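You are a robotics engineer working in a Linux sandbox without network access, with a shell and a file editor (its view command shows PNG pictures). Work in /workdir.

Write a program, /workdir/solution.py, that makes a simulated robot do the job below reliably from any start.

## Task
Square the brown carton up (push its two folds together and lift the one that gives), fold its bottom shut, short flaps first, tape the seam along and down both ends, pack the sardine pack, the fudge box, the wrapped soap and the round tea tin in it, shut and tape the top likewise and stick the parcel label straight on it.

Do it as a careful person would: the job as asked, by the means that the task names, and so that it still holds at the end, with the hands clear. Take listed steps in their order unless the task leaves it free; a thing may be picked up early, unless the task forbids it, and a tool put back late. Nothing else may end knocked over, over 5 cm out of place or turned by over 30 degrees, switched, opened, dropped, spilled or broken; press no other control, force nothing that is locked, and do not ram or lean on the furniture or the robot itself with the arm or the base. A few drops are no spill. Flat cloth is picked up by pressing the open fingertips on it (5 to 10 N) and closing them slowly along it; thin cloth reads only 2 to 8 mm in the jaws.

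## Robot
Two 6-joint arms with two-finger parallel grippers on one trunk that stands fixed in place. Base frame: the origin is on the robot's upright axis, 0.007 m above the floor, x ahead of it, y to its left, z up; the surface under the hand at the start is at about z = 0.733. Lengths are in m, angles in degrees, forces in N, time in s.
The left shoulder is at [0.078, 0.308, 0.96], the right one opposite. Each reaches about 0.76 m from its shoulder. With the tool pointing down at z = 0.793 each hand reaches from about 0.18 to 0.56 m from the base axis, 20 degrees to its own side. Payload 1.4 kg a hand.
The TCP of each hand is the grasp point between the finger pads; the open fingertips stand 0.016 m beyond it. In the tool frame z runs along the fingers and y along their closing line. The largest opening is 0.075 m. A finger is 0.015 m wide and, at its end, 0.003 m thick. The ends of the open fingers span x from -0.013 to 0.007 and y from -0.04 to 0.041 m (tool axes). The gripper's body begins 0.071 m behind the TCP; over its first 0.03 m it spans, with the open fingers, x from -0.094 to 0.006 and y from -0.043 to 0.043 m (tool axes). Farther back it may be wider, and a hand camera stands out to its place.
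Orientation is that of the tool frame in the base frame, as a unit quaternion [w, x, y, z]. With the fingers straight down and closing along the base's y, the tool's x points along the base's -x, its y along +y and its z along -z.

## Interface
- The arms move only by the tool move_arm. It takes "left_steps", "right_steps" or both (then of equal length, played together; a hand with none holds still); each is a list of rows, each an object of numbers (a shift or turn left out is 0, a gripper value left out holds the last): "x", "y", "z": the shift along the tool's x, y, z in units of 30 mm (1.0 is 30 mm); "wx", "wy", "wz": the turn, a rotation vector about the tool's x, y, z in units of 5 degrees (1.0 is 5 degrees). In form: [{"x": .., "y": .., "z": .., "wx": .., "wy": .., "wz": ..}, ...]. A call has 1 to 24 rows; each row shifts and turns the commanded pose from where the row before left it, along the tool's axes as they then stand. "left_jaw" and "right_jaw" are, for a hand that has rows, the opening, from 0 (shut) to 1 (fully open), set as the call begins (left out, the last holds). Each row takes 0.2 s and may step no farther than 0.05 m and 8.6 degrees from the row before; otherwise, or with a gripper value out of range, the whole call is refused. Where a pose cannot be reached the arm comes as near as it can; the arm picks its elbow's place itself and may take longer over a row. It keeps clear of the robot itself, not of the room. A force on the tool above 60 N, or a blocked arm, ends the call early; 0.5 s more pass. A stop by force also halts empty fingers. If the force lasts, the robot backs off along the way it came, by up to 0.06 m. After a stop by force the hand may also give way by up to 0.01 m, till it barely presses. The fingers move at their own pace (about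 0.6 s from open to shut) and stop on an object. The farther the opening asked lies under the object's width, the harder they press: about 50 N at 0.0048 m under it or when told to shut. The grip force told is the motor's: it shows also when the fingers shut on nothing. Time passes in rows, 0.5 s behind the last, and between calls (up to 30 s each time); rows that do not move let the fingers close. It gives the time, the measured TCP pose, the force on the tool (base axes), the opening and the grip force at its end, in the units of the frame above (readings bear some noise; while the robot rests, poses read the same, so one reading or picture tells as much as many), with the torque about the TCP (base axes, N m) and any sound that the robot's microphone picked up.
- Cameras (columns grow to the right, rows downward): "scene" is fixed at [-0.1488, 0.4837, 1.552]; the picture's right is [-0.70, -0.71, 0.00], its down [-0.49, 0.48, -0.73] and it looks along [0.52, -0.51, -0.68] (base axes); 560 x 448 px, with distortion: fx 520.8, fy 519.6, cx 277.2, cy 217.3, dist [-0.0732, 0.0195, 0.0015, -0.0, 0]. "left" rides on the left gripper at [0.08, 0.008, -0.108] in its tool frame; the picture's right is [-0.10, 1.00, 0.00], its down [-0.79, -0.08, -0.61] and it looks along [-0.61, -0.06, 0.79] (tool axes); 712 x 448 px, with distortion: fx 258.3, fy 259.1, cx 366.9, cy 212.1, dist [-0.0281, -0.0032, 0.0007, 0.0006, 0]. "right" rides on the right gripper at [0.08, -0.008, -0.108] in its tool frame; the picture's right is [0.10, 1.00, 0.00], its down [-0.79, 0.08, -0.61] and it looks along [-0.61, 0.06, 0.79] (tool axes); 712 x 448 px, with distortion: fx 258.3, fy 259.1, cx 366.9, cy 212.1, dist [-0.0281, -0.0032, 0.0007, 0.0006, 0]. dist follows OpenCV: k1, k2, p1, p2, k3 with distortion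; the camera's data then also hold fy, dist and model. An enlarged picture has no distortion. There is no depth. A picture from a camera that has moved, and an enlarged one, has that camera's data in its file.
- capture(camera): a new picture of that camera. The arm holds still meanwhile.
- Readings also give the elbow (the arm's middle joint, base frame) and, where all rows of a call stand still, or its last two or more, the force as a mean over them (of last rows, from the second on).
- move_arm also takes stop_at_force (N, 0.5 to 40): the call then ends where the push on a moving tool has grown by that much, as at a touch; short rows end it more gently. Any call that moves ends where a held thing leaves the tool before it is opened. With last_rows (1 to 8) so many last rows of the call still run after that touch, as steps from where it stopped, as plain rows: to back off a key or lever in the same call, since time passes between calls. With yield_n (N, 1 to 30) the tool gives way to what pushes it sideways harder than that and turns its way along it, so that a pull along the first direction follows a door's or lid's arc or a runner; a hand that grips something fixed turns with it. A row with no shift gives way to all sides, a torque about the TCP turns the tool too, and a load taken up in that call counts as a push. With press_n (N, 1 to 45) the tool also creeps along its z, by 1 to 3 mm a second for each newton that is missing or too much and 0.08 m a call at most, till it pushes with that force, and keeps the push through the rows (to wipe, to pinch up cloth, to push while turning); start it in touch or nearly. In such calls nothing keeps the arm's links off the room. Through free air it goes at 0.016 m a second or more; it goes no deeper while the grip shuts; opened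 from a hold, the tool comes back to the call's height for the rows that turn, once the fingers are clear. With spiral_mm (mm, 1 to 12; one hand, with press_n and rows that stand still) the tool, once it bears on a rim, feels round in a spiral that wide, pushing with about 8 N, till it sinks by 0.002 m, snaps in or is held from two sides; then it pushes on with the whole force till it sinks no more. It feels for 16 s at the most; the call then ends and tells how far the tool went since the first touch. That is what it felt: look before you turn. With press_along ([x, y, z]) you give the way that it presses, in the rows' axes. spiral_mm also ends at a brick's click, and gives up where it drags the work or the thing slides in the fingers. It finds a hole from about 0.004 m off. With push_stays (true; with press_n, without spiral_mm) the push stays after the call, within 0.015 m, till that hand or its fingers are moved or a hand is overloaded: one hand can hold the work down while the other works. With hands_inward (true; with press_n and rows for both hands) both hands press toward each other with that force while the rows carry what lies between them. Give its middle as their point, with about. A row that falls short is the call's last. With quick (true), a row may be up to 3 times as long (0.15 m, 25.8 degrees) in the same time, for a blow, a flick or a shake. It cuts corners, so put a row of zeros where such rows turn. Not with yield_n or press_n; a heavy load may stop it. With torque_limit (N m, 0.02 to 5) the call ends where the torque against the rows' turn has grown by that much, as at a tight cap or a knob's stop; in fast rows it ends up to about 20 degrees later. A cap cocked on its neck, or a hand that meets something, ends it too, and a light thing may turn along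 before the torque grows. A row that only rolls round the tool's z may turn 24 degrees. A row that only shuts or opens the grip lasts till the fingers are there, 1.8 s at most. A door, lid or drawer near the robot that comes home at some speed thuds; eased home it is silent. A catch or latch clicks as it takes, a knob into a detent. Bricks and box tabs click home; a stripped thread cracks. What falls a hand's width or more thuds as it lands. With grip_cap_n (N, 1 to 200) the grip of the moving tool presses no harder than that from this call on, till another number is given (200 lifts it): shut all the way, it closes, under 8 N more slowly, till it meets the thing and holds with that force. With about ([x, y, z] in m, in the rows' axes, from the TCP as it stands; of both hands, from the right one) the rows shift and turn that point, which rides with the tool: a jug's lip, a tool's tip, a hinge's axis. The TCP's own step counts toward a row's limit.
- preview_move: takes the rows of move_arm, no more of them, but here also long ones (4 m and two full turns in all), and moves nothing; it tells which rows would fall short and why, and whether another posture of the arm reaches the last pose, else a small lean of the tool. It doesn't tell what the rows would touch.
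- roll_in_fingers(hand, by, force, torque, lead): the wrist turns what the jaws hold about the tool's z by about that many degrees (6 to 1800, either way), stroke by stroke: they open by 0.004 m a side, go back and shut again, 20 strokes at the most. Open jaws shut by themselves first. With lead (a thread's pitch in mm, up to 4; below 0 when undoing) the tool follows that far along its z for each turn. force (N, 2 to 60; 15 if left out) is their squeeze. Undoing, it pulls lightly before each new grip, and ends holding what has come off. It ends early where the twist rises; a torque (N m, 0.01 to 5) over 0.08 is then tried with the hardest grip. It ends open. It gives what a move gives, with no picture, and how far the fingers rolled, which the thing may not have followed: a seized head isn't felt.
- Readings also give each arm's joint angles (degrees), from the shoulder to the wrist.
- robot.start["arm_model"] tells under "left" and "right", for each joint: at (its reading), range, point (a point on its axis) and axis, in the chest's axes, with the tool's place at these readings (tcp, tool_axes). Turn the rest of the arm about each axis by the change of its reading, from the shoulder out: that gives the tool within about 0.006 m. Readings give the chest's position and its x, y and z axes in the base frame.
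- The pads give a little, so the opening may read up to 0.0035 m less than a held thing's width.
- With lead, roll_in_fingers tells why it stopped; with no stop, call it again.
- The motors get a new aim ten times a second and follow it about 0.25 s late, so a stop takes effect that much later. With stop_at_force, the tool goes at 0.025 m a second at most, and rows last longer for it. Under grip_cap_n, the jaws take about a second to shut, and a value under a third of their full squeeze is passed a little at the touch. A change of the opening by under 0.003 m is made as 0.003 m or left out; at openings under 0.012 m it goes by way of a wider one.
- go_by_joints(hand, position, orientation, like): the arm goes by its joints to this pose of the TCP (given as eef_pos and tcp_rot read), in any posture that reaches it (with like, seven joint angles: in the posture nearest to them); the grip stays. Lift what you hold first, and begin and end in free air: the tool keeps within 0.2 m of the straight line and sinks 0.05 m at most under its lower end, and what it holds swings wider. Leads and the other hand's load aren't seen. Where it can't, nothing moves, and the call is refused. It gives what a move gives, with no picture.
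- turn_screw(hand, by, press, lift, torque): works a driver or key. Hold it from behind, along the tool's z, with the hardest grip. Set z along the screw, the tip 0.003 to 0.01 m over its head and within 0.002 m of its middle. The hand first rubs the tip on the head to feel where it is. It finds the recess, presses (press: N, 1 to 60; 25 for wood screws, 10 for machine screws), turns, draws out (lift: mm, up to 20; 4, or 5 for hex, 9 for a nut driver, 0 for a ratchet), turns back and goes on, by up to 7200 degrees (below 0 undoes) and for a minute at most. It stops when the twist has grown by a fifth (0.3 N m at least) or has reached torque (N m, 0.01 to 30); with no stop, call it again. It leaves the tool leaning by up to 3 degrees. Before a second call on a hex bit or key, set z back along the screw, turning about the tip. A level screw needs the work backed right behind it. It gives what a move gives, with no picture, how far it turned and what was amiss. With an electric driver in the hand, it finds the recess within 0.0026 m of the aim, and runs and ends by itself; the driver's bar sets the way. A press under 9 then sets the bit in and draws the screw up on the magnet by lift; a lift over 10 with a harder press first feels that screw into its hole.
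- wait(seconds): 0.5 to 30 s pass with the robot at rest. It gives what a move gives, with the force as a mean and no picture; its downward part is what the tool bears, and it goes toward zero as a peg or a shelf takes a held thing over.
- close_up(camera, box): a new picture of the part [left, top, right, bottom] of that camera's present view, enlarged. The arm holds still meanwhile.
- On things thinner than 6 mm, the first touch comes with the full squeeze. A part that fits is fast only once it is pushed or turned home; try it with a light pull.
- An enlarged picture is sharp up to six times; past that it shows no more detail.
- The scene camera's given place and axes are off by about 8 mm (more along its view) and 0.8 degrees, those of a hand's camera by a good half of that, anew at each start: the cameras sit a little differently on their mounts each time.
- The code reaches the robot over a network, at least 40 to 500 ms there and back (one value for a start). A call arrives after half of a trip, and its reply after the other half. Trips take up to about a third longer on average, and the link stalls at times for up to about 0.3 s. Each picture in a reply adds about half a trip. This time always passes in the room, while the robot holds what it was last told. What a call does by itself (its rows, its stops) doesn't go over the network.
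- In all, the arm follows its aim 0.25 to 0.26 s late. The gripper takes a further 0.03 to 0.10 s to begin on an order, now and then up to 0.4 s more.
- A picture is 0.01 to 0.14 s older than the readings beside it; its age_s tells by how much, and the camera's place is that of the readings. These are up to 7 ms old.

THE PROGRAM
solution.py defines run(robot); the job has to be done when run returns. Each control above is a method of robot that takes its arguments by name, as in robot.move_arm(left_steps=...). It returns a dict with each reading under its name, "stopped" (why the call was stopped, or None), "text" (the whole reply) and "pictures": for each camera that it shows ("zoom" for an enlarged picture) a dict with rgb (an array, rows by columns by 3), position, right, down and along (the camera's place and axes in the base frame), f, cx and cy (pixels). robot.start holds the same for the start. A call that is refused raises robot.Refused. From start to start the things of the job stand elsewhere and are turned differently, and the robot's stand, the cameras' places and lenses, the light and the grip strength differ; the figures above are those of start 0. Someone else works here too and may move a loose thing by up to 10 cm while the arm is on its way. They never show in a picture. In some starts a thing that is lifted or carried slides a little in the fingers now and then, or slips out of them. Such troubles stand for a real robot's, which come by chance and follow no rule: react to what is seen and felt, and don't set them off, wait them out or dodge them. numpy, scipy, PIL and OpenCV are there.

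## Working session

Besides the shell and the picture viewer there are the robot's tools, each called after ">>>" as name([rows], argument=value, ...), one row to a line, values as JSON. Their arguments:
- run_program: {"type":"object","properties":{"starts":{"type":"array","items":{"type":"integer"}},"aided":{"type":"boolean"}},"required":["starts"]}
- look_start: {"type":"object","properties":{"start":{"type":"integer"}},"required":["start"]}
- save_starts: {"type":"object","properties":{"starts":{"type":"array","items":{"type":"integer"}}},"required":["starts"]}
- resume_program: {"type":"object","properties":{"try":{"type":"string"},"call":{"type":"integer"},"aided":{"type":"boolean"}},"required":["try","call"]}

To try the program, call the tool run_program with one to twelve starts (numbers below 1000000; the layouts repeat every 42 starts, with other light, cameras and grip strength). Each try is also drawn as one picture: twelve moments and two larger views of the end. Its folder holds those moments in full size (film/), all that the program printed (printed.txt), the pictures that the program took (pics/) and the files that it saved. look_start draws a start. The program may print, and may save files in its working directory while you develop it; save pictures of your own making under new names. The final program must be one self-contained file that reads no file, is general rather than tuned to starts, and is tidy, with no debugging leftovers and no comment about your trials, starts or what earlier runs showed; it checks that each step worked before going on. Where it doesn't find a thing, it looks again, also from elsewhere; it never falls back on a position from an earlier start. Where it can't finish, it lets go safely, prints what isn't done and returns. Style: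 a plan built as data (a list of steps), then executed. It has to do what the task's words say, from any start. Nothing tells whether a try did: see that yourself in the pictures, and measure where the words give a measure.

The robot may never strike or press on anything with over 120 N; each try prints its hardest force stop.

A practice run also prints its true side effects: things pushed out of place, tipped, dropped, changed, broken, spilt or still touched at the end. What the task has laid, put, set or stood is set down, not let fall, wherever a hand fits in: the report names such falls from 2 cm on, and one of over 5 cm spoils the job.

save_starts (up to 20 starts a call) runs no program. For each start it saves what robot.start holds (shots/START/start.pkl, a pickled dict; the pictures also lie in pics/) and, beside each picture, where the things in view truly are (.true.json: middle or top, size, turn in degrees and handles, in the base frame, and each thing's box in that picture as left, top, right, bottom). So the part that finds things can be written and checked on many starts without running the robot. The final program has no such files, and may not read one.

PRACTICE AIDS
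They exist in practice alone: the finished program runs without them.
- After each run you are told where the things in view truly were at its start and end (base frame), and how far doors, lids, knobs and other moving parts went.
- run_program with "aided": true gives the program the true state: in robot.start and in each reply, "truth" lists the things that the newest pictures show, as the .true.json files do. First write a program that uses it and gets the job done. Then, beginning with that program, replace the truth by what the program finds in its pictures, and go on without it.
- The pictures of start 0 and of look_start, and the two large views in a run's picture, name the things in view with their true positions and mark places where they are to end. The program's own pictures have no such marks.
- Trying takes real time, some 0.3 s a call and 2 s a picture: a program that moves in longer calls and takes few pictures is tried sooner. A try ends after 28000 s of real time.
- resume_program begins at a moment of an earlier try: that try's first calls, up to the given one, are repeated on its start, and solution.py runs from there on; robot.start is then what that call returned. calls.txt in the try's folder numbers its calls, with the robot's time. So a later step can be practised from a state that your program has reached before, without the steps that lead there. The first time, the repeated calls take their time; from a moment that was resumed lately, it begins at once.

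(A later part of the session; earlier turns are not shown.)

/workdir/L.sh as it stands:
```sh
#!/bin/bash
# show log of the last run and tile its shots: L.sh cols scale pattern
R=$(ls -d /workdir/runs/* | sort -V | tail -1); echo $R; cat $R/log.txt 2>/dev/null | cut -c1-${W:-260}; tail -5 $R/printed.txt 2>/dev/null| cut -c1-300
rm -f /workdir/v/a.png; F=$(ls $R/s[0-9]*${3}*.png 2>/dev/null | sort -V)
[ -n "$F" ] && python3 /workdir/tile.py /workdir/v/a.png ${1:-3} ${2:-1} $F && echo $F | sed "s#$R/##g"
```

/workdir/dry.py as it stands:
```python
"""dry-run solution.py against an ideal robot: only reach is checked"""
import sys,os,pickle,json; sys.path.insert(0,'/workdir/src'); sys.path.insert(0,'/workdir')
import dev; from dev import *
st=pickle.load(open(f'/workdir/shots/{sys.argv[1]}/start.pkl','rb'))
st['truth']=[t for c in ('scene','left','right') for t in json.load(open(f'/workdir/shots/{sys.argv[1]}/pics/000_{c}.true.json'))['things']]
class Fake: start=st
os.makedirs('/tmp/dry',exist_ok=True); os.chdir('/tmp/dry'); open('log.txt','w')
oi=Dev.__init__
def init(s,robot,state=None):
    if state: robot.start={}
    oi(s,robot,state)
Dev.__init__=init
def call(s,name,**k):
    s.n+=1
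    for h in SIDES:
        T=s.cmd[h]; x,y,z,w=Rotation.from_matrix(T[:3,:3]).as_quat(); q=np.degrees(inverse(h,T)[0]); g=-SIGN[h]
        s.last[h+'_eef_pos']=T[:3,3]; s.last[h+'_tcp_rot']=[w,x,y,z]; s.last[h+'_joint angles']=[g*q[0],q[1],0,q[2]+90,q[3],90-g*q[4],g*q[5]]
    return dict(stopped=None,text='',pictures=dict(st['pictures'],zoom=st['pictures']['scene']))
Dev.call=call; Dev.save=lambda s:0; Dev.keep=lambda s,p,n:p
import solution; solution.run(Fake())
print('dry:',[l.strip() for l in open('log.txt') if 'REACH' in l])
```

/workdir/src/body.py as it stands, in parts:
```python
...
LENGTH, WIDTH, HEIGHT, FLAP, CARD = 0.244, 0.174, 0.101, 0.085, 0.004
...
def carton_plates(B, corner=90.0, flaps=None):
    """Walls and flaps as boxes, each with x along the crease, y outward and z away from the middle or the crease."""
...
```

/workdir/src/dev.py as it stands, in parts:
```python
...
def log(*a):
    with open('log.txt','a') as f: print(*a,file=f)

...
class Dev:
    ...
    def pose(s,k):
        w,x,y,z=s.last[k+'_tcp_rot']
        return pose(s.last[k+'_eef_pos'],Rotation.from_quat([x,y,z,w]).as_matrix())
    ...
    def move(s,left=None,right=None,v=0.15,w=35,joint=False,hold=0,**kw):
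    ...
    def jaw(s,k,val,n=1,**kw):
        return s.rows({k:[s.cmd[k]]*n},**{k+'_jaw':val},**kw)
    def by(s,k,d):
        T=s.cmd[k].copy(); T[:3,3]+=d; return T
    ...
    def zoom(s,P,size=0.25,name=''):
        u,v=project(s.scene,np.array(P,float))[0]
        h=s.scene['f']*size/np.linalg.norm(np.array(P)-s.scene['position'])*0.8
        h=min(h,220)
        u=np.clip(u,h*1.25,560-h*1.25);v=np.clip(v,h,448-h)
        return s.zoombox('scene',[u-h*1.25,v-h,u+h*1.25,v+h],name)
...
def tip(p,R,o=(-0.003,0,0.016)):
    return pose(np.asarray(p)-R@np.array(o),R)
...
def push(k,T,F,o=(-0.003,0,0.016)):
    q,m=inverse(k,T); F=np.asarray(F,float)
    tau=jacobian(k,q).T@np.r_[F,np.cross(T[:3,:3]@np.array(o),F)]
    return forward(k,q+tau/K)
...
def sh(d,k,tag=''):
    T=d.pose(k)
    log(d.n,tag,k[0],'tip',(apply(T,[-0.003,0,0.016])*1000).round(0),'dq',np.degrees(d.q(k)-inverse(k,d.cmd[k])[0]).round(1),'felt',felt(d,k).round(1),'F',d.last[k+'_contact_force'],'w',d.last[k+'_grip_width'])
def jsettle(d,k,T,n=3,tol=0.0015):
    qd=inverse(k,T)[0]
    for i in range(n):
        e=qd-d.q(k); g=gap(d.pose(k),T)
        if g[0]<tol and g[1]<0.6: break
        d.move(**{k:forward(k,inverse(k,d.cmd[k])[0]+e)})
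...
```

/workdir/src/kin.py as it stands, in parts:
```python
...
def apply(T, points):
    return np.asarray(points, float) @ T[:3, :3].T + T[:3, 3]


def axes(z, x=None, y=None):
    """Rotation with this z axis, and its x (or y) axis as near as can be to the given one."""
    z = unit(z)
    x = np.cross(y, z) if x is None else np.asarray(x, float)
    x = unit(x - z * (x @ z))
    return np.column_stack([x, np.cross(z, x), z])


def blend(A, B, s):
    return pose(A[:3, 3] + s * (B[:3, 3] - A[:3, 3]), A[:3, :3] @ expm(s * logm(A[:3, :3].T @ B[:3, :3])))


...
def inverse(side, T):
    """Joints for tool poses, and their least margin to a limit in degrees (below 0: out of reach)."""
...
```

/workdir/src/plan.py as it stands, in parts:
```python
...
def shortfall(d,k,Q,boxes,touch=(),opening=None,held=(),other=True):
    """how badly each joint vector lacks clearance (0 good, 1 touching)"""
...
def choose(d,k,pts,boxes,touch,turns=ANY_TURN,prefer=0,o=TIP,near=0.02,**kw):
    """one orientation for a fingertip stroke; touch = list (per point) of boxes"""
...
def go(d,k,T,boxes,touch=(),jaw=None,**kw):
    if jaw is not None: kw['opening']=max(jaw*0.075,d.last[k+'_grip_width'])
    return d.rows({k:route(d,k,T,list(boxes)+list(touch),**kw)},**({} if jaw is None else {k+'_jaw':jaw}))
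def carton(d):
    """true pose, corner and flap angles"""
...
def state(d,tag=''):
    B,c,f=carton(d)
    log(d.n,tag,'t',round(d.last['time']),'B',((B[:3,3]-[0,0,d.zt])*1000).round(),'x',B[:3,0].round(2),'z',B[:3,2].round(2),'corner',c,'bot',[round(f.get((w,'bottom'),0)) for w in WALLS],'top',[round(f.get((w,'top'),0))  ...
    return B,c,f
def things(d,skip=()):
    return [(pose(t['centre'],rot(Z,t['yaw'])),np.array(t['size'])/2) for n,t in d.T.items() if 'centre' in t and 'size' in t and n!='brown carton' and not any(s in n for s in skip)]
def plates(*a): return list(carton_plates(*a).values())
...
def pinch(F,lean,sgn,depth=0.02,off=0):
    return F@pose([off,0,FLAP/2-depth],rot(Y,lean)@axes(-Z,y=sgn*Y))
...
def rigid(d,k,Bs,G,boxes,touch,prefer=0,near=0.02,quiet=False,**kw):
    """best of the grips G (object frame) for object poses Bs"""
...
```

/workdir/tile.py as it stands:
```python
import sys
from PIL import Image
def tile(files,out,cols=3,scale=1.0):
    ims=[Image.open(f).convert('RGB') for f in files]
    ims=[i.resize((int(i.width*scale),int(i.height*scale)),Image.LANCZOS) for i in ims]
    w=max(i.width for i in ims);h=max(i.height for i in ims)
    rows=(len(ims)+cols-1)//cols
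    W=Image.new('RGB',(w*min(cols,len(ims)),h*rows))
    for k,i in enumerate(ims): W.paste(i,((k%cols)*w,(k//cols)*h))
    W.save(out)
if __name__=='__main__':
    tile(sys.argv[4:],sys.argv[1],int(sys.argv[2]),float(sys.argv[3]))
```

```bash
cd /workdir && cat > /tmp/t.py <<'E'
import sys,pickle; sys.path.insert(0,'/workdir/src')
from plan import *
import plan; plan.log=print
class D(Dev):
    def __init__(s,f): s.__dict__.update(pickle.load(open('/workdir/runs/'+f,'rb')))
d=D('024_start9/st39.pkl'); d.zt=zt=.74
par=[(lean,s,off) for lean in range(-60,61,10) for s in (1,-1) for off in (-.06,-.03,0,.03,.06)]
G=np.array([pinch(np.eye(4),l,s,0.012,o) for l,s,o in par]); key=('back','bottom')
for b0 in (-20,-35):
 print(b0)
 for x,y in ((.38,-.1),(.38,-.25),(.44,-.09),(.44,-.25),(.52,-.2)):
    out=[]
    for yaw in (-20,-7,10,20):
        R0=rot(Z,yaw)@axes(X,Y); best=(99,0)
        for k in SIDES:
          for dy in (0,):
            Ps=[carton_plates(pose([x,y,zt+h],rot(Z,dy*a/90)@rot(R0[:,0],a)@R0),90,{key:b0*(1-a/90)}) for a,h in ((0,.089),(20,.14),(45,.17),(70,.17),(90,.14))]
            g,c,m=rigid(d,k,[P[key][0] for P in Ps],G,[],[[p for n,p in P.items() if n!=key] for P in Ps],quiet=True,near=0,opening=.04,other=False,prefer=np.array([abs(p[2])*3 for p in par]))
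            i=np.argmin(np.abs(G-g).sum((1,2)))
            best=min(best,(c,m,k[0],*par[i]))
        out.append('%4.1f/%3d %s %3d %2d %5.2f'%best)
    print(x,y,' | '.join(out))
E
python3 /tmp/t.py
```

```text
-20
0.38 -0.1  0.0/ 22 r  30 -1  0.00 |  0.3/ 13 l -60  1 -0.03 |  0.1/ 26 l -60  1 -0.03 |  0.1/ 32 l -60  1 -0.03
0.38 -0.25  1.0/  6 r  20 -1 -0.03 |  1.8/  2 r  20 -1 -0.06 |  0.4/ 16 l -60  1 -0.06 |  0.1/ 19 l -60  1 -0.03
0.44 -0.09  0.2/ 14 r  40 -1  0.03 |  0.9/ 12 r  60 -1 -0.06 |  0.1/ 21 l -60  1 -0.03 |  0.1/ 31 l -60  1 -0.03
0.44 -0.25  1.4/  4 r  40 -1 -0.06 |  1.6/  3 r  50  1 -0.06 | 13.9/ -4 l -60  1 -0.06 |  0.7/ 11 l -60  1 -0.06
0.52 -0.2  1.4/  3 r  60 -1  0.03 | 15.2/-11 r  50  1 -0.06 | 25.9/-22 l -50 -1 -0.06 | 14.4/ -6 l -60  1 -0.06
-35
0.38 -0.1  0.0/ 22 r  30 -1  0.00 |  0.2/ 20 r  40 -1 -0.06 |  0.1/ 33 l -60  1 -0.03 |  0.1/ 42 l -60  1 -0.03
0.38 -0.25  0.3/ 13 r  30 -1 -0.03 |  0.9/  8 r  40 -1 -0.06 |  0.4/ 16 l -60  1 -0.06 |  0.1/ 17 l -60  1 -0.03
0.44 -0.09  0.1/ 23 r  40 -1  0.03 |  0.4/ 12 r  50 -1  0.03 |  0.1/ 21 l -60  1 -0.03 |  0.1/ 38 l -60  1 -0.03
0.44 -0.25  0.6/  9 r  30  1 -0.03 |  0.6/ 11 r  50  1 -0.06 | 13.9/ -4 l -60  1 -0.06 |  0.7/ 11 l -60  1 -0.06
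0.52 -0.2  1.4/  3 r  60 -1  0.03 | 15.2/-11 r  50  1 -0.06 | 25.9/-22 l -50 -1 -0.06 | 14.4/ -6 l -60  1 -0.06
```

```bash
cd /workdir && cat > solution.py <<'E'
import sys; sys.path.insert(0,'/workdir/src')
from plan import *
def run(robot):
    d=Dev(robot,'027_start9/st42.pkl'); zt=d.zt; W=d.W=d.W+things(d)[-1:]
    B,c,f=state(d); key=('back','bottom')
    par=[(lean,s,off) for lean in range(-60,61,10) for s in (1,-1) for off in (-.03,0,.03)]
    G=np.array([pinch(np.eye(4),l,s,0.018,o) for l,s,o in par])
    goal=pose([0.42,-0.13,zt+0.1355],axes(-Z,Y)); R0=B[:3,:3]
    Bs=[B]+[pose([*blend(B,goal,min(1,a/45))[:2,3],zt+h],blend(B,goal,a/90)[:3,:3]) for a,h in ((20,.135),(45,.17),(70,.175),(90,.165),(90,.134))]
    Ps=[carton_plates(b,c,{key:a}) for b,a in zip(Bs,(-28,-22,-18,-14,-10,-5))]
    g,cost,m,k=min([(*rigid(d,k,[P[key][0] for P in Ps],G,W,[[p for n,p in P.items() if n!=key] for P in Ps],quiet=True,near=0,opening=.06,prefer=np.array([abs(p[2])*3 for p in par])),k) for k in SIDES],key=lambda r:r[1]); log(k,cost,m)
    T=[P[key][0]@g for P in Ps]; T0=pose(-0.022*Z)@T[0]; pre=pose(-0.03*B[:3,2])@T0@pose(-0.04*Z); log(inverse(k,np.array([pre,T0]+T))[1])
    go(d,k,pre,W,plates(B,c,f),jaw=1); jsettle(d,k,pre); state(d)
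    d.move(**{k:T0},v=0.08); jsettle(d,k,T0); state(d); d.zoom(B[:3,3],0.3)
    d.move(**{k:T[0],k+'_jaw':0},v=0.04,hold=2); state(d); sh(d,k)
    for i,t in enumerate(T[1:]):
        d.move(**{k:t},v=0.1,w=25); state(d,i); sh(d,k)
        if i in (1,3): d.zoom(goal[:3,3],0.3)
    d.jaw(k,0.5,2); d.move(**{k:d.cmd[k]@pose(-0.06*Z)}); state(d); d.zoom(goal[:3,3],0.3)
E
python3 dry.py 9; head -4 /tmp/dry/log.txt
```

```text
dry: []
42  t 87 B [437. -88.  89.] x [0.13 0.99 0.  ] z [ 0.99 -0.13 -0.  ] corner 92.9 bot [0, 0, 0, 1] top [1, 0, 0, 0]
right 5.479532159170622 8.736076101830873
[ 0.2795 10.8663 10.8663  9.0959 11.9045 14.8036  8.7361 18.3989]
44  t 87 B [437. -88.  89.] x [0.13 0.99 0.  ] z [ 0.99 -0.13 -0.  ] corner 92.9 bot [0, 0, 0, 1] top [1, 0, 0, 0]
```

```bash
cd /workdir && cat > /tmp/t.py <<'E'
import sys,pickle; sys.path.insert(0,'/workdir/src')
from plan import *
import plan; plan.log=print
class D(Dev):
    def __init__(s,f): s.__dict__.update(pickle.load(open('/workdir/runs/'+f,'rb')))
d=D('027_start9/st42.pkl'); zt=d.zt; W=d.W
B,c,f=carton(d); key=('back','bottom')
par=[(lean,s,off) for lean in range(-60,61,10) for s in (1,-1) for off in (-.06,-.03,0,.03,.06)]
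G=np.array([pinch(np.eye(4),l,s,0.018,o) for l,s,o in par])
goal=pose([0.38,-0.13,zt+0.1355],axes(-Z,Y))
Bs=[B]+[pose([*blend(B,goal,min(1,a/45))[:2,3],zt+h],blend(B,goal,a/90)[:3,:3]) for a,h in ((20,.135),(45,.17),(70,.17),(90,.155),(90,.134))]
Ps=[carton_plates(b,c,{key:a}) for b,a in zip(Bs,(-33,-25,-18,-10,-5,0))]
for k in SIDES:
    q,m=inverse(k,np.array([P[key][0] for P in Ps])[:,None]@G)
    bad=np.array([shortfall(d,k,q[i],W,[p for n,p in P.items() if n!=key],opening=.05 if i==0 else 0.004) for i,P in enumerate(Ps)])
    for i in np.argsort(-m.min(0))[:8]: print(k,par[i],m[:,i].round(),bad[:,i].round(1),np.degrees(q[0,i]).round(),np.degrees(q[-1,i]).round())
E
python3 /tmp/t.py
```

```text
left (-60, 1, -0.06) [25. 45. 53. 39. 17. 30.] [0.  0.  0.1 0.4 0.4 0.5] [-42.  -0.  60. -42. -29.  70.] [-31.  35. -20.  33. -48.  40.]
left (-60, 1, -0.03) [28. 49. 56. 33. 12. 25.] [0. 0. 0. 0. 0. 0.] [-47.   4.  57. -43. -24.  68.] [-34.  39. -26.  32. -46.  37.]
left (-60, 1, 0) [33. 53. 59. 27.  6. 18.] [0.2 0.4 0.5 0.7 0.8 0.9] [-51.   8.  52. -43. -20.  66.] [-37.  44. -33.  33. -44.  34.]
left (-50, 1, -0.06) [27. 49. 60. 24.  1. 15.] [0. 0. 0. 0. 0. 0.] [-48.  -3.  58. -34. -14.  69.] [-33.  42. -37.  52. -40.  44.]
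left (-60, 1, 0.03) [38. 58. 51. 19. -1. 11.] [0.5 0.7 0.9 1.2 1.4 1.5] [-55.  12.  47. -43. -16.  65.] [-39.  50. -43.  36. -42.  31.]
left (-50, 1, -0.03) [31. 54. 53. 18. -5.  9.] [0. 0. 0. 0. 0. 0.] [-53.   2.  54. -35.  -9.  67.] [-36.  48. -46.  54. -38.  41.]
left (-30, -1, -0.06) [10.  3. -5. -7. -6. -7.] [0.6 0.  0.5 1.1 1.3 1.3] [ -42.   -2.   58.  -28.   -0. -108.] [ -31.   44.  -38.   68.  -25. -125.]
left (-40, -1, -0.06) [12.  5. -4. -7. -8. -8.] [0.9 0.3 0.7 1.2 1.3 1.3] [ -36.    3.   59.  -36.  -15. -106.] [ -29.   39.  -23.   53.  -34. -126.]
right (60, -1, -0.06) [20. 37. 49. 37. 27. 31.] [0.  0.  0.2 0.3 0.3 0.4] [ 48.  -4.  65. -45.   8. -63.] [ 15.  27. -10.  48.  57. -61.]
right (60, -1, -0.03) [15. 34. 45. 35. 20. 30.] [0.5 0.7 0.9 1.2 1.4 1.5] [ 44. -10.  70. -43.  12. -64.] [ 11.  27. -10.  54.  58. -68.]
right (50, -1, -0.06) [25. 42. 55. 35. 15. 30.] [0.  0.  0.  0.2 0.3 0.4] [ 54.  -5.  60. -35.  -7. -61.] [ 18.  30. -19.  58.  47. -63.]
right (50, -1, -0.03) [20. 39. 52. 31. 11. 26.] [0.  0.3 0.6 1.  1.3 1.5] [ 51. -11.  65. -34.  -3. -62.] [ 14.  29. -18.  62.  48. -68.]
right (60, -1, 0) [11. 32. 40. 32. 13. 26.] [0.2 0.4 0.5 0.7 0.8 0.9] [ 38. -17.  74. -41.  17. -66.] [  7.  28. -12.  62.  59. -76.]
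right (60, 1, 0.03) [11. 18. 28. 27. 11. 22.] [1.4 1.3 1.6 1.6 1.6 1.6] [ 11.  -0.  74. -52.  43. 104.] [-3. 35. -6. 66. 60. 84.]
right (60, 1, 0) [11. 12. 18. 22. 19. 26.] [1.4 1.4 1.4 1.5 1.7 1.9] [ 18.   3.  72. -56.  36. 107.] [ 1. 33. -2. 58. 60. 92.]
right (50, 1, 0) [10. 11. 17. 21. 14. 24.] [1.1 1.4 1.5 1.5 1.5 1.4] [ 24.  -7.  74. -45.  22. 108.] [ 3. 31. -6. 62. 50. 94.]
```

```bash
cd /workdir && sed -i 's/goal=pose(\[0.42,-0.13/goal=pose([0.39,-0.12/; s/(70,.175),(90,.165)/(70,.17),(90,.155)/; s/(-28,-22,-18,-14,-10,-5)/(-28,-22,-18,-10,-5,0)/; s/opening=.06,prefer/opening=.02,prefer/' solution.py && python3 dry.py 9; head -4 /tmp/dry/log.txt
```

```text
dry: []
42  t 87 B [437. -88.  89.] x [0.13 0.99 0.  ] z [ 0.99 -0.13 -0.  ] corner 92.9 bot [0, 0, 0, 1] top [1, 0, 0, 0]
left 0.6095710393774895 9.878888852868084
[11.2122 23.7525 25.1878 46.0438 54.5324 31.6747  9.8789 22.6387]
44  t 87 B [437. -88.  89.] x [0.13 0.99 0.  ] z [ 0.99 -0.13 -0.  ] corner 92.9 bot [0, 0, 0, 1] top [1, 0, 0, 0]
```

>>> resume_program(try="027_start9", call=42, aided=true)

```text
start 9: the program ran to its end; ended at 116 s after 21 calls; force stops 0; side effects: none; picture: runs/029_start9/film.png
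truly, at the start (base frame, m): brown carton middle [0.442, -0.023, 0.742], turned -98.0 degrees; sardine pack middle [0.343, 0.222, 0.754], turned -174.0 degrees; brown carton inside top [0.398, -0.016, 0.829], turned -98.0 degrees; fudge box middle [0.32, 0.341, 0.76], turned 26.0 degrees; wrapped soap middle [0.438, 0.256, 0.755], turned -89.0 degrees; round tea tin middle [0.519, 0.308, 0.76], turned -158.0 degrees; parcel label middle [0.58, 0.167, 0.815], turned -56.0 degrees; brown carton front bottom flap middle [0.349, -0.01, 0.742], turned to 0.0 degrees (shut 90.0, open 0.0); brown carton left bottom flap middle [0.358, 0.025, 0.749], turned to 0.0 degrees (shut 90.0, open 0.0); brown carton back bottom flap middle [0.325, -0.178, 0.752], turned to 0.0 degrees (shut 90.0, open 0.0); brown carton right bottom flap middle [0.324, -0.213, 0.745], turned to -0.0 degrees (shut 90.0, open 0.0); brown carton left wall middle [0.447, 0.012, 0.749], turned to 2.0 degrees (shut 90.0, open 0.0); brown carton back wall middle [0.418, -0.191, 0.752], turned to 178.0 degrees (shut 90.0, open 0.0); brown carton right wall middle [0.413, -0.226, 0.745], turned to 2.0 degrees (shut 90.0, open 0.0); label feeder middle [0.601, 0.181, 0.778], turned -56.0 degrees; brown carton front top flap middle [0.535, -0.036, 0.742], turned to 0.0 degrees (shut 90.0, open 0.0)
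truly, at the end (base frame, m): sardine pack middle [0.343, 0.222, 0.754], turned -174.0 degrees; fudge box middle [0.32, 0.341, 0.76], turned 26.0 degrees; wrapped soap middle [0.438, 0.256, 0.755], turned -89.0 degrees; round tea tin middle [0.519, 0.308, 0.76], turned -158.0 degrees; parcel label middle [0.58, 0.167, 0.815], turned -56.0 degrees; brown carton back wall middle [0.456, -0.128, 0.912], turned to 101.5 degrees (shut 90.0, open 0.0); brown carton back top flap middle [0.546, -0.152, 0.912], turned to 0.0 degrees (shut 90.0, open 0.0); brown carton back bottom flap middle [0.366, -0.104, 0.905], turned to 10.0 degrees (shut 90.0, open 0.0); brown carton left wall middle [0.491, 0.006, 0.828], turned to 78.5 degrees (shut 90.0, open 0.0); brown carton left bottom flap middle [0.404, 0.029, 0.828], turned to -0.2 degrees (shut 90.0, open 0.0); brown carton left top flap middle [0.578, -0.018, 0.828], turned to 0.9 degrees (shut 90.0, open 0.0); blue tape gun middle [0.552, -0.524, 0.769], turned 27.0 degrees; brown carton right wall middle [0.429, -0.23, 0.827], turned to 78.5 degrees (shut 90.0, open 0.0); brown carton right bottom flap middle [0.341, -0.208, 0.827], turned to -1.5 degrees (shut 90.0, open 0.0); brown carton right top flap middle [0.515, -0.253, 0.827], turned to -0.0 degrees (shut 90.0, open 0.0); brown carton front bottom flap middle [0.374, -0.072, 0.743], turned to 1.2 degrees (shut 90.0, open 0.0)
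truly, parts that move: brown carton front bottom flap turns from 90 (shut) to 0 (open) degrees: 0 at the start, 0 to 5.1 on the way, 1.2 at the end; brown carton left bottom flap turns from 90 (shut) to 0 (open) degrees: 0 at the start, -0.2 to 0 on the way, -0.2 at the end; brown carton back bottom flap turns from 90 (shut) to 0 (open) degrees: 0 at the start, 0 to 26.2 on the way, 10 at the end; brown carton right bottom flap turns from 90 (shut) to 0 (open) degrees: -0 at the start, -2.8 to -0 on the way, -1.5 at the end; brown carton left wall turns from 90 (shut) to 0 (open) degrees: 2 at the start, 2 to 92.9 on the way, 78.5 at the end; brown carton back wall turns from 90 (shut) to 0 (open) degrees: 178 at the start, 87.1 to 178 on the way, 101.5 at the end; brown carton right wall turns from 90 (shut) to 0 (open) degrees: 2 at the start, 2 to 92.9 on the way, 78.5 at the end; brown carton front top flap turns from 90 (shut) to 0 (open) degrees: 0 at the start, 0 to 0.3 on the way, 0.3 at the end
```

```bash
cd /workdir && ./L.sh 4 0.8
```

```text
/workdir/runs/029_start9
42  t 87 B [437. -88.  89.] x [0.13 0.99 0.  ] z [ 0.99 -0.13 -0.  ] corner 92.9 bot [0, 0, 0, 1] top [1, 0, 0, 0]
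left 0.6095710393774895 9.878888852868084
[11.2122 23.7525 25.1878 46.0438 54.5324 31.6747  9.8789 22.6387]
47  t 98 B [412. -86. 114.] x [ 0.14  0.99 -0.  ] z [ 0.96 -0.13  0.26] corner 91.7 bot [0, 14, 0, 5] top [1, 0, 0, 0]
51  t 102 B [ 440. -109.   88.] x [0.17 0.99 0.  ] z [ 0.99 -0.17  0.02] corner 78.6 bot [0, 25, -3, 1] top [1, 0, 0, 0]
53  t 105 B [ 460. -112.   87.] x [ 0.26  0.97 -0.  ] z [ 0.97 -0.26 -0.  ] corner 78.5 bot [0, 10, -2, 1] top [1, 0, 0, 0]
53  l tip [335. -54. 932.] dq [-0.3  2.   0.9 -2.   0.7 -0.2] felt [ 0.3 -1.4  0. ] F [0.7, 0.8, -6.0] w 0.0
54 0 t 107 B [ 460. -112.   87.] x [ 0.26  0.97 -0.  ] z [ 0.97 -0.26 -0.  ] corner 78.5 bot [0, 10, -2, 1] top [1, 0, 0, 0]
54  l tip [ 352.  -81. 1008.] dq [-1.4  1.3  1.2 -3.4  1.2  0.4] felt [  7.9 -16.1  -6. ] F [-2.0, -1.0, -4.7] w 0.0
55 1 t 108 B [ 460. -112.   87.] x [ 0.26  0.97 -0.  ] z [ 0.97 -0.26 -0.  ] corner 78.5 bot [0, 10, -2, 1] top [1, 0, 0, 0]
55  l tip [ 387. -103. 1072.] dq [-1.  -1.3  1.7 -3.8  1.1  0.8] felt [ 2.8 -7.3 -1.9] F [-6.7, 5.4, -3.5] w 0.0
57 2 t 110 B [ 460. -112.   87.] x [ 0.26  0.97 -0.  ] z [ 0.97 -0.26 -0.  ] corner 78.5 bot [0, 10, -2, 1] top [1, 0, 0, 0]
57  l tip [ 444. -106. 1052.] dq [-1.  -1.4  2.4 -3.8  1.3  0.3] felt [ 2.6 -6.1 -2.5] F [-8.6, 4.7, -5.0] w 0.0
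58 3 t 112 B [ 460. -112.   87.] x [ 0.26  0.97 -0.  ] z [ 0.97 -0.26 -0.  ] corner 78.5 bot [0, 10, -2, 1] top [1, 0, 0, 0]
58  l tip [ 483. -109. 1013.] dq [-1.  -1.2  1.5 -3.   1.3  0.4] felt [ 1.8 -4.9 -2.2] F [-11.6, 4.7, -5.3] w 0.0
60 4 t 113 B [ 460. -112.   87.] x [ 0.26  0.97 -0.  ] z [ 0.97 -0.26 -0.  ] corner 78.5 bot [0, 10, -2, 1] top [1, 0, 0, 0]
60  l tip [ 468. -104.  962.] dq [-0.3  2.7 -0.4  1.4 -1.4 -1.4] felt [-1.1 -0.1 -1.1] F [12.4, -6.2, 0.8] w 0.0
62  t 115 B [ 460. -112.   87.] x [ 0.26  0.97 -0.  ] z [ 0.97 -0.26 -0.  ] corner 78.5 bot [0, 10, -2, 1] top [1, 0, 0, 0]
s052_zscene.png s056_zscene.png s059_zscene.png s063_zscene.png
```

View /workdir/v/a.png

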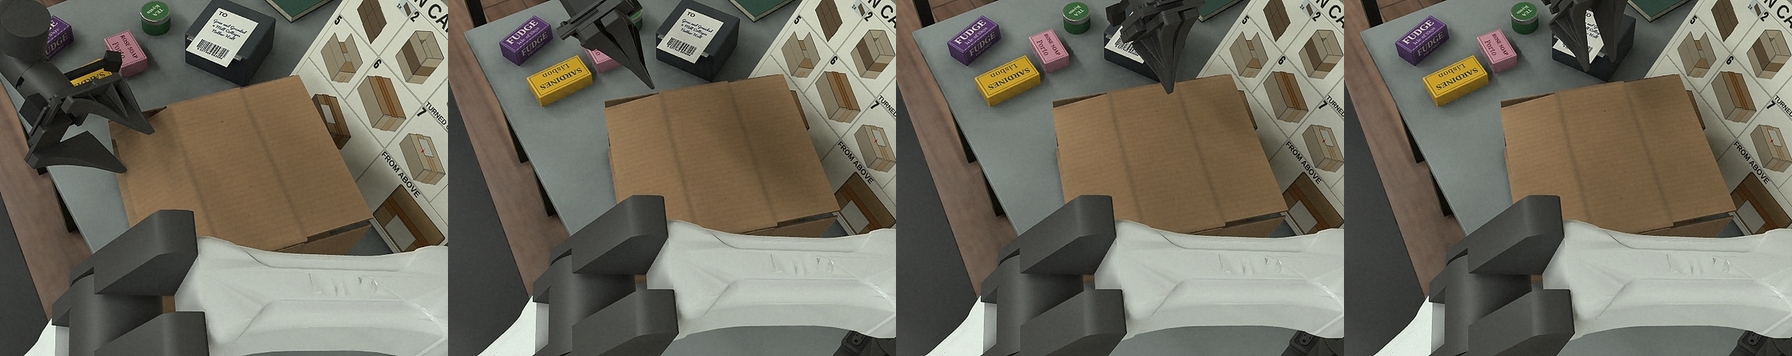

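```bash
cd /workdir && cat >> src/plan.py <<'E'
def best(d,k,Ts,boxes,touch,openings,prefer=0,near=0.0,free=(),**kw):
    """Ts[waypoint,candidate]; at waypoints in 'free' the touch boxes count as full obstacles"""
    q,m=inverse(k,np.array(Ts)); mm=m.min(0)
    cost=prefer+np.maximum(0,1-mm/20)**2*2+10*(mm<2)+near*((q[0]-d.q(k))**2).sum(-1)
    ix=np.argsort(cost)[:min(400,max(5,(mm>0).sum()))]
    bad=np.array([shortfall(d,k,q[i,ix],boxes+touch[i]*(i in free),touch[i]*(i not in free),opening=openings[i],**kw) for i in range(len(q))])
    c=cost[ix]+3*bad.max(0)**2; j=np.argmin(c); i=ix[j]
    return c[j],i,m[:,i].round(),bad[:,j].round(1),np.degrees(q[:,i]).round()
def stand_plan(d,k,B,goal,W,c=90,wall='back',b0=-25):
    key=(wall,'bottom'); zt=d.zt
    par=[(lean,s,off) for lean in range(-60,61,10) for s in (1,-1) for off in (-.05,-.025,0,.025,.05)]
    G=np.array([pinch(np.eye(4),l,s,0.018,o) for l,s,o in par])
    Bs=[B]+[pose([*blend(B,goal,min(1,a/45))[:2,3],zt+h],blend(B,goal,a/90)[:3,:3]) for a,h in ((20,.135),(45,.17),(70,.17),(90,.15),(90,.134))]
    Ps=[carton_plates(b,c,{key:a*b0}) for b,a in zip(Bs,(1,.8,.6,.3,0,0))]
    T=[P[key][0]@G for P in Ps]; P0=carton_plates(B,c)
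    T0=pose((P0[key][0]@G)[:,:3,3],T[0][:,:3,:3]); pre=pose(-0.045*B[:3,2])@T0@pose(-0.025*Z)
    Ts=np.array([pre,T0]+T)
    r=best(d,k,Ts,W,[list(P0.values())]*2+[[p for n,p in P.items() if n!=key] for P in Ps],[.075,.075]+[.004]*6,prefer=np.array([abs(p[2])*3+(p[0]/100)**2 for p in par]),free=(0,),other=False)
    return r+(par[r[1]],Ts[:,r[1]])
E
cat > /tmp/t.py <<'E'
import sys,pickle; sys.path.insert(0,'/workdir/src')
from plan import *
import plan; plan.log=print
class D(Dev):
    def __init__(s,f): s.__dict__.update(pickle.load(open('/workdir/runs/'+f,'rb')))
d=D('027_start9/st42.pkl'); zt=d.zt; W=d.W
for x,y in ((.38,0),(.38,-.1),(.38,-.2),(.44,0),(.44,-.09),(.44,-.2),(.52,-.1)):
  for k in SIDES:
    out=[]
    for yaw in (-40,-20,-7,10,25,40):
        B=pose([x,y,zt+.089],rot(Z,yaw)@axes(X,Y))
        r,gy=min([(stand_plan(d,k,B,pose([x-.04,y,0],rot(Z,yaw+gy)@axes(-Z,Y)),[]),gy) for gy in (0,-40,40)],key=lambda r:r[0][0])
        out.append('%4.1f m%3d l%3d %2d g%3d'%(r[0],r[2].min(),*r[5][:2],gy))
    print(x,y,k[0],' |'.join(out))
E
python3 /tmp/t.py
```

```text
0.38 0 l  1.7 m  9 l 30  1 g-40 | 1.1 m  6 l-20  1 g 40 | 0.5 m 13 l-30  1 g 40 | 1.0 m 11 l-50  1 g  0 | 0.4 m 21 l-30  1 g  0 | 0.5 m 12 l-30  1 g  0
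0.38 0 r  0.5 m 12 l 30 -1 g  0 | 0.5 m 23 l 30 -1 g-40 | 1.1 m  7 l 50 -1 g  0 | 0.5 m 14 l 30 -1 g-40 | 7.8 m  2 l 50  1 g  0 | 1.7 m  9 l-30 -1 g 40
0.38 -0.1 l  0.7 m 12 l-50  1 g 40 | 0.4 m 13 l-30  1 g 40 | 0.2 m 20 l-40  1 g 40 | 0.5 m 25 l-60  1 g 40 | 1.8 m 36 l-60  1 g  0 | 2.1 m 19 l-50  1 g  0
0.38 -0.1 r  0.1 m 20 l 30 -1 g  0 | 0.3 m 22 l 20 -1 g-40 | 1.4 m 21 l 30 -1 g-40 | 1.8 m  3 l-20 -1 g 40 | 0.7 m  9 l-20 -1 g 40 | 0.4 m 12 l 20  1 g-40
0.38 -0.2 l  0.5 m 16 l-60  1 g 40 | 0.3 m 24 l-50  1 g 40 | 0.3 m 26 l-40  1 g 40 | 0.5 m 32 l-60  1 g  0 | 2.7 m 23 l-50  1 g 40 | 2.9 m 22 l-60  1 g  0
0.38 -0.2 r  0.0 m 22 l 20 -1 g-40 | 0.2 m 22 l 20 -1 g-40 | 0.9 m  8 l-20 -1 g 40 | 0.9 m  7 l-20 -1 g 40 | 0.2 m 14 l 20  1 g-40 | 0.6 m 11 l 20  1 g-40
0.44 0 l  3.2 m  5 l 30  1 g-40 | 1.4 m  8 l-60  1 g 40 | 0.4 m 13 l-30  1 g 40 | 0.1 m 31 l-30  1 g 40 | 0.1 m 24 l-30  1 g 40 | 0.1 m 20 l-30  1 g  0
0.44 0 r  0.1 m 20 l 30 -1 g  0 | 0.1 m 17 l 20 -1 g-40 | 0.1 m 29 l 30 -1 g-40 | 0.6 m 10 l 30 -1 g-40 | 1.1 m  8 l 50 -1 g-40 | 3.2 m  5 l-30 -1 g 40
0.44 -0.09 l  1.7 m  3 l-50  1 g 40 | 0.7 m 10 l-40  1 g 40 | 0.2 m 19 l-40  1 g 40 | 0.2 m 21 l-30  1 g 40 | 0.2 m 22 l-30  1 g 40 | 0.2 m 19 l-40  1 g  0
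0.44 -0.09 r  0.0 m 19 l 20 -1 g-40 | 0.0 m 22 l 20 -1 g-40 | 0.1 m 18 l 20 -1 g-40 | 1.3 m  5 l 20 -1 g-40 | 1.2 m  5 l-20 -1 g 40 | 1.4 m  3 l 20  1 g-40
0.44 -0.2 l 12.5 m  1 l-60  1 g 40 | 0.5 m 25 l-60  1 g 40 | 0.3 m 20 l-50  1 g 40 | 0.3 m 20 l-40  1 g 40 | 0.3 m 26 l-50  1 g 40 | 0.5 m 23 l-60  1 g  0
0.44 -0.2 r  0.0 m 21 l 20 -1 g-40 | 0.1 m 20 l 20 -1 g-40 | 0.7 m 10 l 20 -1 g-40 | 0.4 m 11 l-20 -1 g 40 | 0.6 m 10 l 20  1 g-40 | 0.5 m 13 l-20  1 g 40
0.52 -0.1 l 21.3 m -6 l-50 -1 g 40 | 0.5 m 18 l-60  1 g 40 | 0.4 m 17 l-50  1 g 40 | 0.3 m 23 l-40  1 g 40 | 0.2 m 20 l-40  1 g 40 | 0.3 m 19 l-40  1 g 40
0.52 -0.1 r  0.1 m 25 l 30 -1 g-40 | 0.1 m 22 l 30 -1 g-40 | 0.4 m 12 l 30 -1 g-40 | 0.9 m 10 l 50 -1 g-40 | 3.4 m  4 l-30 -1 g 40 | 1.0 m 10 l-60  1 g 40
```

```bash
cd /workdir && cat > solution.py <<'E'
import sys; sys.path.insert(0,'/workdir/src')
from plan import *
def run(robot):
    d=Dev(robot,'027_start9/st42.pkl'); zt=d.zt; W=d.W=d.W+things(d)[-1:]
    B,c,f=state(d); k='right'
    goal=pose([0.40,-0.11,zt+0.1355],rot(Z,-42)@axes(-Z,Y))
    r=stand_plan(d,k,B,goal,W,c); log(r[:6]); pre,T0,*T=r[6]
    go(d,k,pre,W,plates(B,c,f),jaw=1); state(d); jsettle(d,k,pre); state(d)
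    d.move(**{k:T0},v=0.08); jsettle(d,k,T0); state(d); d.zoom(B[:3,3],0.3)
    d.move(**{k:T[0],k+'_jaw':0},v=0.03,hold=1); state(d); sh(d,k)
    if d.last[k+'_grip_width']<0.001: return
    for i,t in enumerate(T[1:]):
        d.move(**{k:t},v=0.1,w=25); state(d,i); sh(d,k)
        if i in (1,3): d.zoom(goal[:3,3],0.3)
    d.jaw(k,0.5,2); d.move(**{k:d.cmd[k]@pose(-0.05*Z)}); state(d); d.zoom(goal[:3,3],0.3)
E
python3 dry.py 9; head -12 /tmp/dry/log.txt
```

```text
dry: []
42  t 87 B [437. -88.  89.] x [0.13 0.99 0.  ] z [ 0.99 -0.13 -0.  ] corner 92.9 bot [0, 0, 0, 1] top [1, 0, 0, 0]
(np.float64(0.13429756983532126), np.int64(87), array([25., 25., 28., 50., 40., 24., 16., 20.]), array([0., 0., 0., 0., 0., 0., 0., 0.]), array([[ 81.,  -3.,  60.,  -9., -57., -38.],
       [ 66.,   4.,  60., -29., -46., -54.],
       [ 65.,  -2.,  57., -21., -45., -55.],
       [ 55., -11.,  35.,  18., -32., -43.],
       [ 38.,  -3.,   7.,  48., -13., -35.],
       [ 25.,  15., -16.,  64.,   2., -31.],
       [ 17.,  29., -29.,  72.,  10., -29.],
       [ 17.,  28., -24.,  68.,  10., -29.]]), (20, -1, 0))
43  t 87 B [437. -88.  89.] x [0.13 0.99 0.  ] z [ 0.99 -0.13 -0.  ] corner 92.9 bot [0, 0, 0, 1] top [1, 0, 0, 0]
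43  t 87 B [437. -88.  89.] x [0.13 0.99 0.  ] z [ 0.99 -0.13 -0.  ] corner 92.9 bot [0, 0, 0, 1] top [1, 0, 0, 0]
44  t 87 B [437. -88.  89.] x [0.13 0.99 0.  ] z [ 0.99 -0.13 -0.  ] corner 92.9 bot [0, 0, 0, 1] top [1, 0, 0, 0]
```

>>> resume_program(try="027_start9", call=42, aided=true)

```text
start 9: the program ran to its end; ended at 112 s after 20 calls; force stops 0; side effects: gift carton back bottom is still touched; picture: runs/030_start9/film.png
truly, at the start (base frame, m): brown carton middle [0.442, -0.023, 0.742], turned -98.0 degrees; sardine pack middle [0.343, 0.222, 0.754], turned -174.0 degrees; brown carton inside top [0.398, -0.016, 0.829], turned -98.0 degrees; fudge box middle [0.32, 0.341, 0.76], turned 26.0 degrees; wrapped soap middle [0.438, 0.256, 0.755], turned -89.0 degrees; round tea tin middle [0.519, 0.308, 0.76], turned -158.0 degrees; parcel label middle [0.58, 0.167, 0.815], turned -56.0 degrees; brown carton front bottom flap middle [0.349, -0.01, 0.742], turned to 0.0 degrees (shut 90.0, open 0.0); brown carton left bottom flap middle [0.358, 0.025, 0.749], turned to 0.0 degrees (shut 90.0, open 0.0); brown carton back bottom flap middle [0.325, -0.178, 0.752], turned to 0.0 degrees (shut 90.0, open 0.0); brown carton right bottom flap middle [0.324, -0.213, 0.745], turned to -0.0 degrees (shut 90.0, open 0.0); brown carton left wall middle [0.447, 0.012, 0.749], turned to 2.0 degrees (shut 90.0, open 0.0); brown carton back wall middle [0.418, -0.191, 0.752], turned to 178.0 degrees (shut 90.0, open 0.0); brown carton right wall middle [0.413, -0.226, 0.745], turned to 2.0 degrees (shut 90.0, open 0.0); label feeder middle [0.601, 0.181, 0.778], turned -56.0 degrees; brown carton front top flap middle [0.535, -0.036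, 0.742], turned to 0.0 degrees (shut 90.0, open 0.0)
truly, at the end (base frame, m): brown carton middle [0.365, -0.057, 0.876], turned -131.0 degrees; sardine pack middle [0.343, 0.222, 0.754], turned -174.0 degrees; brown carton inside top [0.428, -0.112, 0.926], turned -131.0 degrees; fudge box middle [0.32, 0.341, 0.76], turned 26.0 degrees; wrapped soap middle [0.438, 0.256, 0.755], turned -89.0 degrees; round tea tin middle [0.519, 0.308, 0.76], turned -158.0 degrees; parcel label middle [0.58, 0.167, 0.815], turned -56.0 degrees; brown carton back bottom flap middle [0.48, -0.182, 0.981], turned to -2.9 degrees (shut 90.0, open 0.0); brown carton right bottom flap middle [0.339, -0.208, 0.971], turned to -0.0 degrees (shut 90.0, open 0.0); brown carton back wall middle [0.482, -0.184, 0.887], turned to 96.4 degrees (shut 90.0, open 0.0); brown carton left bottom flap middle [0.5, -0.025, 0.971], turned to 0.0 degrees (shut 90.0, open 0.0); brown carton front bottom flap middle [0.361, -0.053, 0.97], turned to 0.8 degrees (shut 90.0, open 0.0); brown carton right wall middle [0.344, -0.212, 0.882], turned to 83.6 degrees (shut 90.0, open 0.0); brown carton left wall middle [0.504, -0.029, 0.882], turned to 83.6 degrees (shut 90.0, open 0.0); brown carton back top flap middle [0.487, -0.188, 0.793], turned to 0.0 degrees (shut 90.0, open 0.0); brown carton right top flap middle [0.347, -0.215, 0.792], turned to -0.0 degrees (shut 90.0, open 0.0)
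truly, parts that move: brown carton front bottom flap turns from 90 (shut) to 0 (open) degrees: 0 at the start, 0 to 0.8 on the way, 0.8 at the end; brown carton left bottom flap turns from 90 (shut) to 0 (open) degrees: 0 at the start, 0 to 0 on the way, 0 at the end; brown carton back bottom flap turns from 90 (shut) to 0 (open) degrees: 0 at the start, -17.8 to 0 on the way, -2.9 at the end; brown carton right bottom flap turns from 90 (shut) to 0 (open) degrees: -0 at the start, -0 to -0 on the way, -0 at the end; brown carton left wall turns from 90 (shut) to 0 (open) degrees: 2 at the start, 2 to 92.9 on the way, 83.6 at the end; brown carton back wall turns from 90 (shut) to 0 (open) degrees: 178 at the start, 87.1 to 178 on the way, 96.4 at the end; brown carton right wall turns from 90 (shut) to 0 (open) degrees: 2 at the start, 2 to 92.9 on the way, 83.6 at the end; brown carton front top flap turns from 90 (shut) to 0 (open) degrees: 0 at the start, 0 to 0.3 on the way, 0.3 at the end
```

```bash
cd /workdir && ./L.sh 4 0.8 | tail -22
```

```text
       [ 55., -11.,  35.,  18., -32., -43.],
       [ 38.,  -3.,   7.,  48., -13., -35.],
       [ 25.,  15., -16.,  64.,   2., -31.],
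       [ 17.,  29., -29.,  72.,  10., -29.],
       [ 17.,  28., -24.,  68.,  10., -29.]]), (20, -1, 0))
43  t 92 B [437. -88.  89.] x [0.13 0.99 0.  ] z [ 0.99 -0.13 -0.  ] corner 92.9 bot [0, 0, 0, 1] top [1, 0, 0, 0]
46  t 95 B [437. -88.  89.] x [0.13 0.99 0.  ] z [ 0.99 -0.13 -0.  ] corner 92.9 bot [0, 0, 0, 1] top [1, 0, 0, 0]
50  t 99 B [437. -88.  89.] x [0.13 0.99 0.  ] z [ 0.99 -0.13 -0.  ] corner 92.9 bot [0, 0, 0, 1] top [1, 0, 0, 0]
52  t 101 B [435. -89.  95.] x [ 0.17  0.98 -0.02] z [ 0.98 -0.17 -0.07] corner 86.8 bot [0, -18, 0, 1] top [1, 0, 0, 0]
52  r tip [343. -61. 948.] dq [ 0.5 -0.2 -0.  -2.5 -2.1 -0.1] felt [-3.8 -0.7  4.1] F [0.2, -0.6, -5.4] w 0.0028
53 0 t 103 B [416. -93. 135.] x [0.25 0.97 0.01] z [ 0.87 -0.22 -0.44] corner 82.4 bot [0, -11, 0, 1] top [1, 0, 0, 0]
53  r tip [ 367.  -79. 1011.] dq [ 0.5  0.4  0.6 -2.1 -1.3 -1.9] felt [-2.   0.4  2.7] F [-0.2, 1.0, -4.5] w 0.0028
54 1 t 105 B [ 394. -102.  179.] x [0.4  0.91 0.08] z [ 0.59 -0.19 -0.79] corner 80.7 bot [0, -6, 0, 1] top [1, 0, 0, 0]
54  r tip [ 398. -116. 1059.] dq [ 0.1 -1.5  1.5 -1.9 -0.4 -1. ] felt [0.9 0.6 0. ] F [-5.2, -3.6, -6.7] w 0.0028
56 2 t 106 B [ 410. -108.  174.] x [0.55 0.83 0.04] z [ 0.3  -0.16 -0.94] corner 80.7 bot [0, -6, 0, 1] top [1, 0, 0, 0]
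56  r tip [ 449. -141. 1043.] dq [ 0.  -0.9  1.1 -1.6 -0.6 -1.2] felt [ 1.2  0.4 -0.7] F [-6.6, -2.8, -7.5] w 0.0028
57 3 t 108 B [ 420. -114.  150.] x [ 0.65  0.76 -0.02] z [ 0.09 -0.1  -0.99] corner 83.4 bot [0, -6, 0, 1] top [1, 0, 0, 0]
57  r tip [ 480. -160. 1003.] dq [-0.1 -1.5  0.7 -2.1 -0.4 -0.9] felt [1.2 0.1 0.8] F [-12.1, -3.5, -7.3] w 0.0028
59 4 t 109 B [ 422. -113.  144.] x [ 0.65  0.76 -0.01] z [ 0.06 -0.06 -1.  ] corner 86.0 bot [0, -3, 0, 1] top [1, 0, 0, 0]
59  r tip [ 485. -158.  993.] dq [-0.2 -0.3 -2.4 -0.7 -0.4 -0.6] felt [-0.4 -0.7  5.8] F [6.9, 1.0, 5.7] w 0.0028
61  t 111 B [ 425. -120.  142.] x [0.66 0.75 0.  ] z [ 0.05 -0.04 -1.  ] corner 84.4 bot [0, -3, 0, 1] top [1, 0, 0, 0]
s051_zscene.png s055_zscene.png s058_zscene.png s062_zscene.png
```

View /workdir/v/a.png

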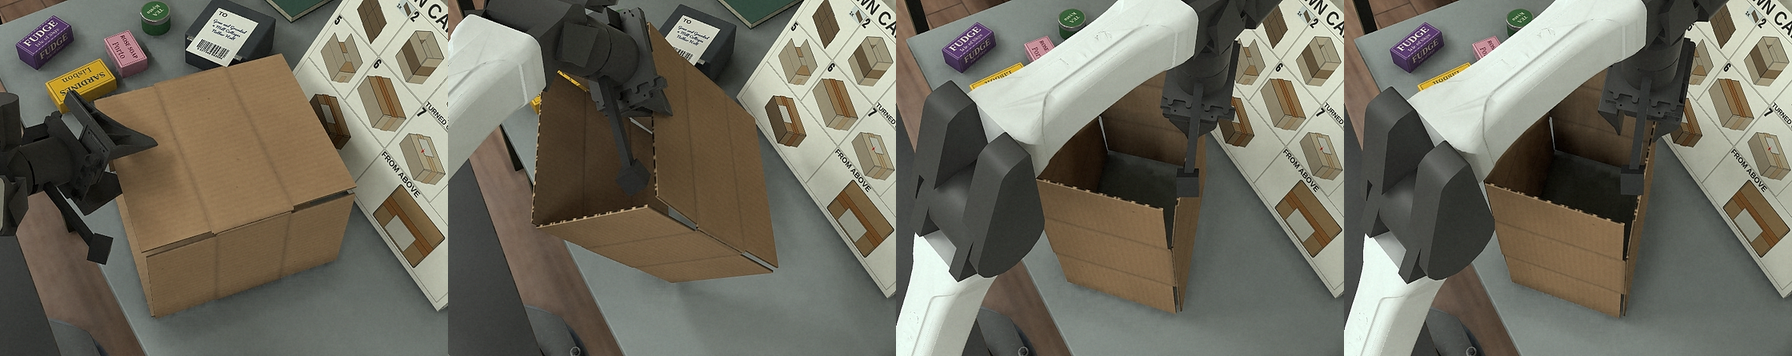

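```bash
cd /workdir
cat >> src/plan.py <<'E'
def relocate(d,goal,end='bottom'):
    B,c,f=carton(d); P=carton_plates(np.eye(4),c,f); opts=[]
    for w in ('left','right'):
        G=np.array([pinch(P[w,end][0],l,s,0.022) for l in range(-40,41,10) for s in (1,-1)])
        for k in SIDES:
            Bs=[B,B,pose(0.015*Z)@B,pose(0.015*Z)@goal,goal,goal]; Ts=np.array([b@G for b in Bs]); Ts[[0,-1]]=pose(0.03*Z)@Ts[[0,-1]]@pose(-0.035*Z)
            r=best(d,k,Ts,d.W,[[p for n,p in carton_plates(b,c,f).items() if n!=(w,end)] for b in Bs],[.06]*6,near=0.01); opts.append((r[0],k,w,r[2],r[3],Ts[:,r[1]]))
    o=min(opts,key=lambda o:o[0]); log('relocate',o[:5]); k=o[1]; T=o[5]
    go(d,k,T[0],d.W,plates(B,c,f),jaw=0.9); jsettle(d,k,T[0],1); d.move(**{k:T[1]}); d.jaw(k,0,2)
    d.move(**{k:list(T[2:5])}); d.jaw(k,0.9,2); d.move(**{k:T[5]}); state(d,'relocated')
def on_flap(B,c,key,a,r=0.06,off=0.0,out=0.002):
    F=carton_plates(B,c,{key:a})[key][0]; return apply(F,[off,out,r-FLAP/2]),F[:3,1]
E
cat > solution.py <<'E'
import sys; sys.path.insert(0,'/workdir/src')
from plan import *
def run(robot):
    d=Dev(robot,'030_start9/st59.pkl'); zt=d.zt; W=d.W; k='right'
    d.move(right=d.by(k,-0.01*Z)); d.jaw(k,1,3); d.move(**{k:pose([-.015,0,.07])@d.cmd[k]@pose(R=rot(Y,0))}); state(d)
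    goal=pose([0.41,-0.11,zt+0.1355],axes(-Z,Y)); relocate(d,goal); B,c,f=state(d)
    if type(robot).__name__=='Fake': B=goal
    A=[0,20,40,60,80,100,120,135]; e='bottom'; R={}
    for k in SIDES:
        pts=[on_flap(B,c,(k,e),a)[0] for a in A]
        R[k]=choose(d,k,pts,W,[plates(B,c,{**f,(s,e):a,(k,e):a}) for a in A for s in [SIDES[k=='left']]],opening=0,other=False,near=0.005)
    for k in SIDES:
        p,n=on_flap(B,c,(k,e),0); go(d,k,tip(p+0.04*n,R[k]),W,plates(B,c,f),jaw=0); jsettle(d,k,tip(p+0.03*n,R[k]),1)
    state(d); d.R=R; d.B=B
    for a in A:
        d.move(**{k:push(k,tip(p,R[k]),-n*min(4,a/10)) for k in SIDES for p,n in [on_flap(B,90,(k,e),a)]},v=0.1); state(d,a)
        if a in (60,135): d.zoom(goal[:3,3],0.3); sh(d,'left'); sh(d,'right')
    d.call('wait',seconds=5); state(d)
    d.move(**{k:[tip(on_flap(B,90,(k,e),a)[0]+z*Z,R[k]) for a,z in ((110,0),(85,0),(70,0.01),(70,0.06))] for k in SIDES}); state(d,'free')
    d.call('wait',seconds=5); state(d); d.zoom(goal[:3,3],0.3)
E
python3 dry.py 9; grep -E "reloc|choose|route" /tmp/dry/log.txt
```

```text
dry: []
relocate (np.float64(0.01721340756197438), 'left', 'left', array([29., 35., 31., 42., 45., 32.]), array([0., 0., 0., 0., 0., 0.]))
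68 relocated t 109 B [ 422. -113.  144.] x [ 0.65  0.76 -0.01] z [ 0.06 -0.06 -1.  ] corner 86.0 bot [0, -3, 0, 1] top [1, 0, 0, 0]
   choose left margin 29.0 bad 1.42 z [ 0.15 -0.46 -0.88] x [-0.99 -0.07 -0.13] q [-29.  26. -17.  59. -19. -35.]
   choose right margin 22.0 bad 1.44 z [ 0.18  0.24 -0.95] x [ 0.17 -0.96 -0.21] q [ 11.   6.   5.  66.  12. -86.]
```

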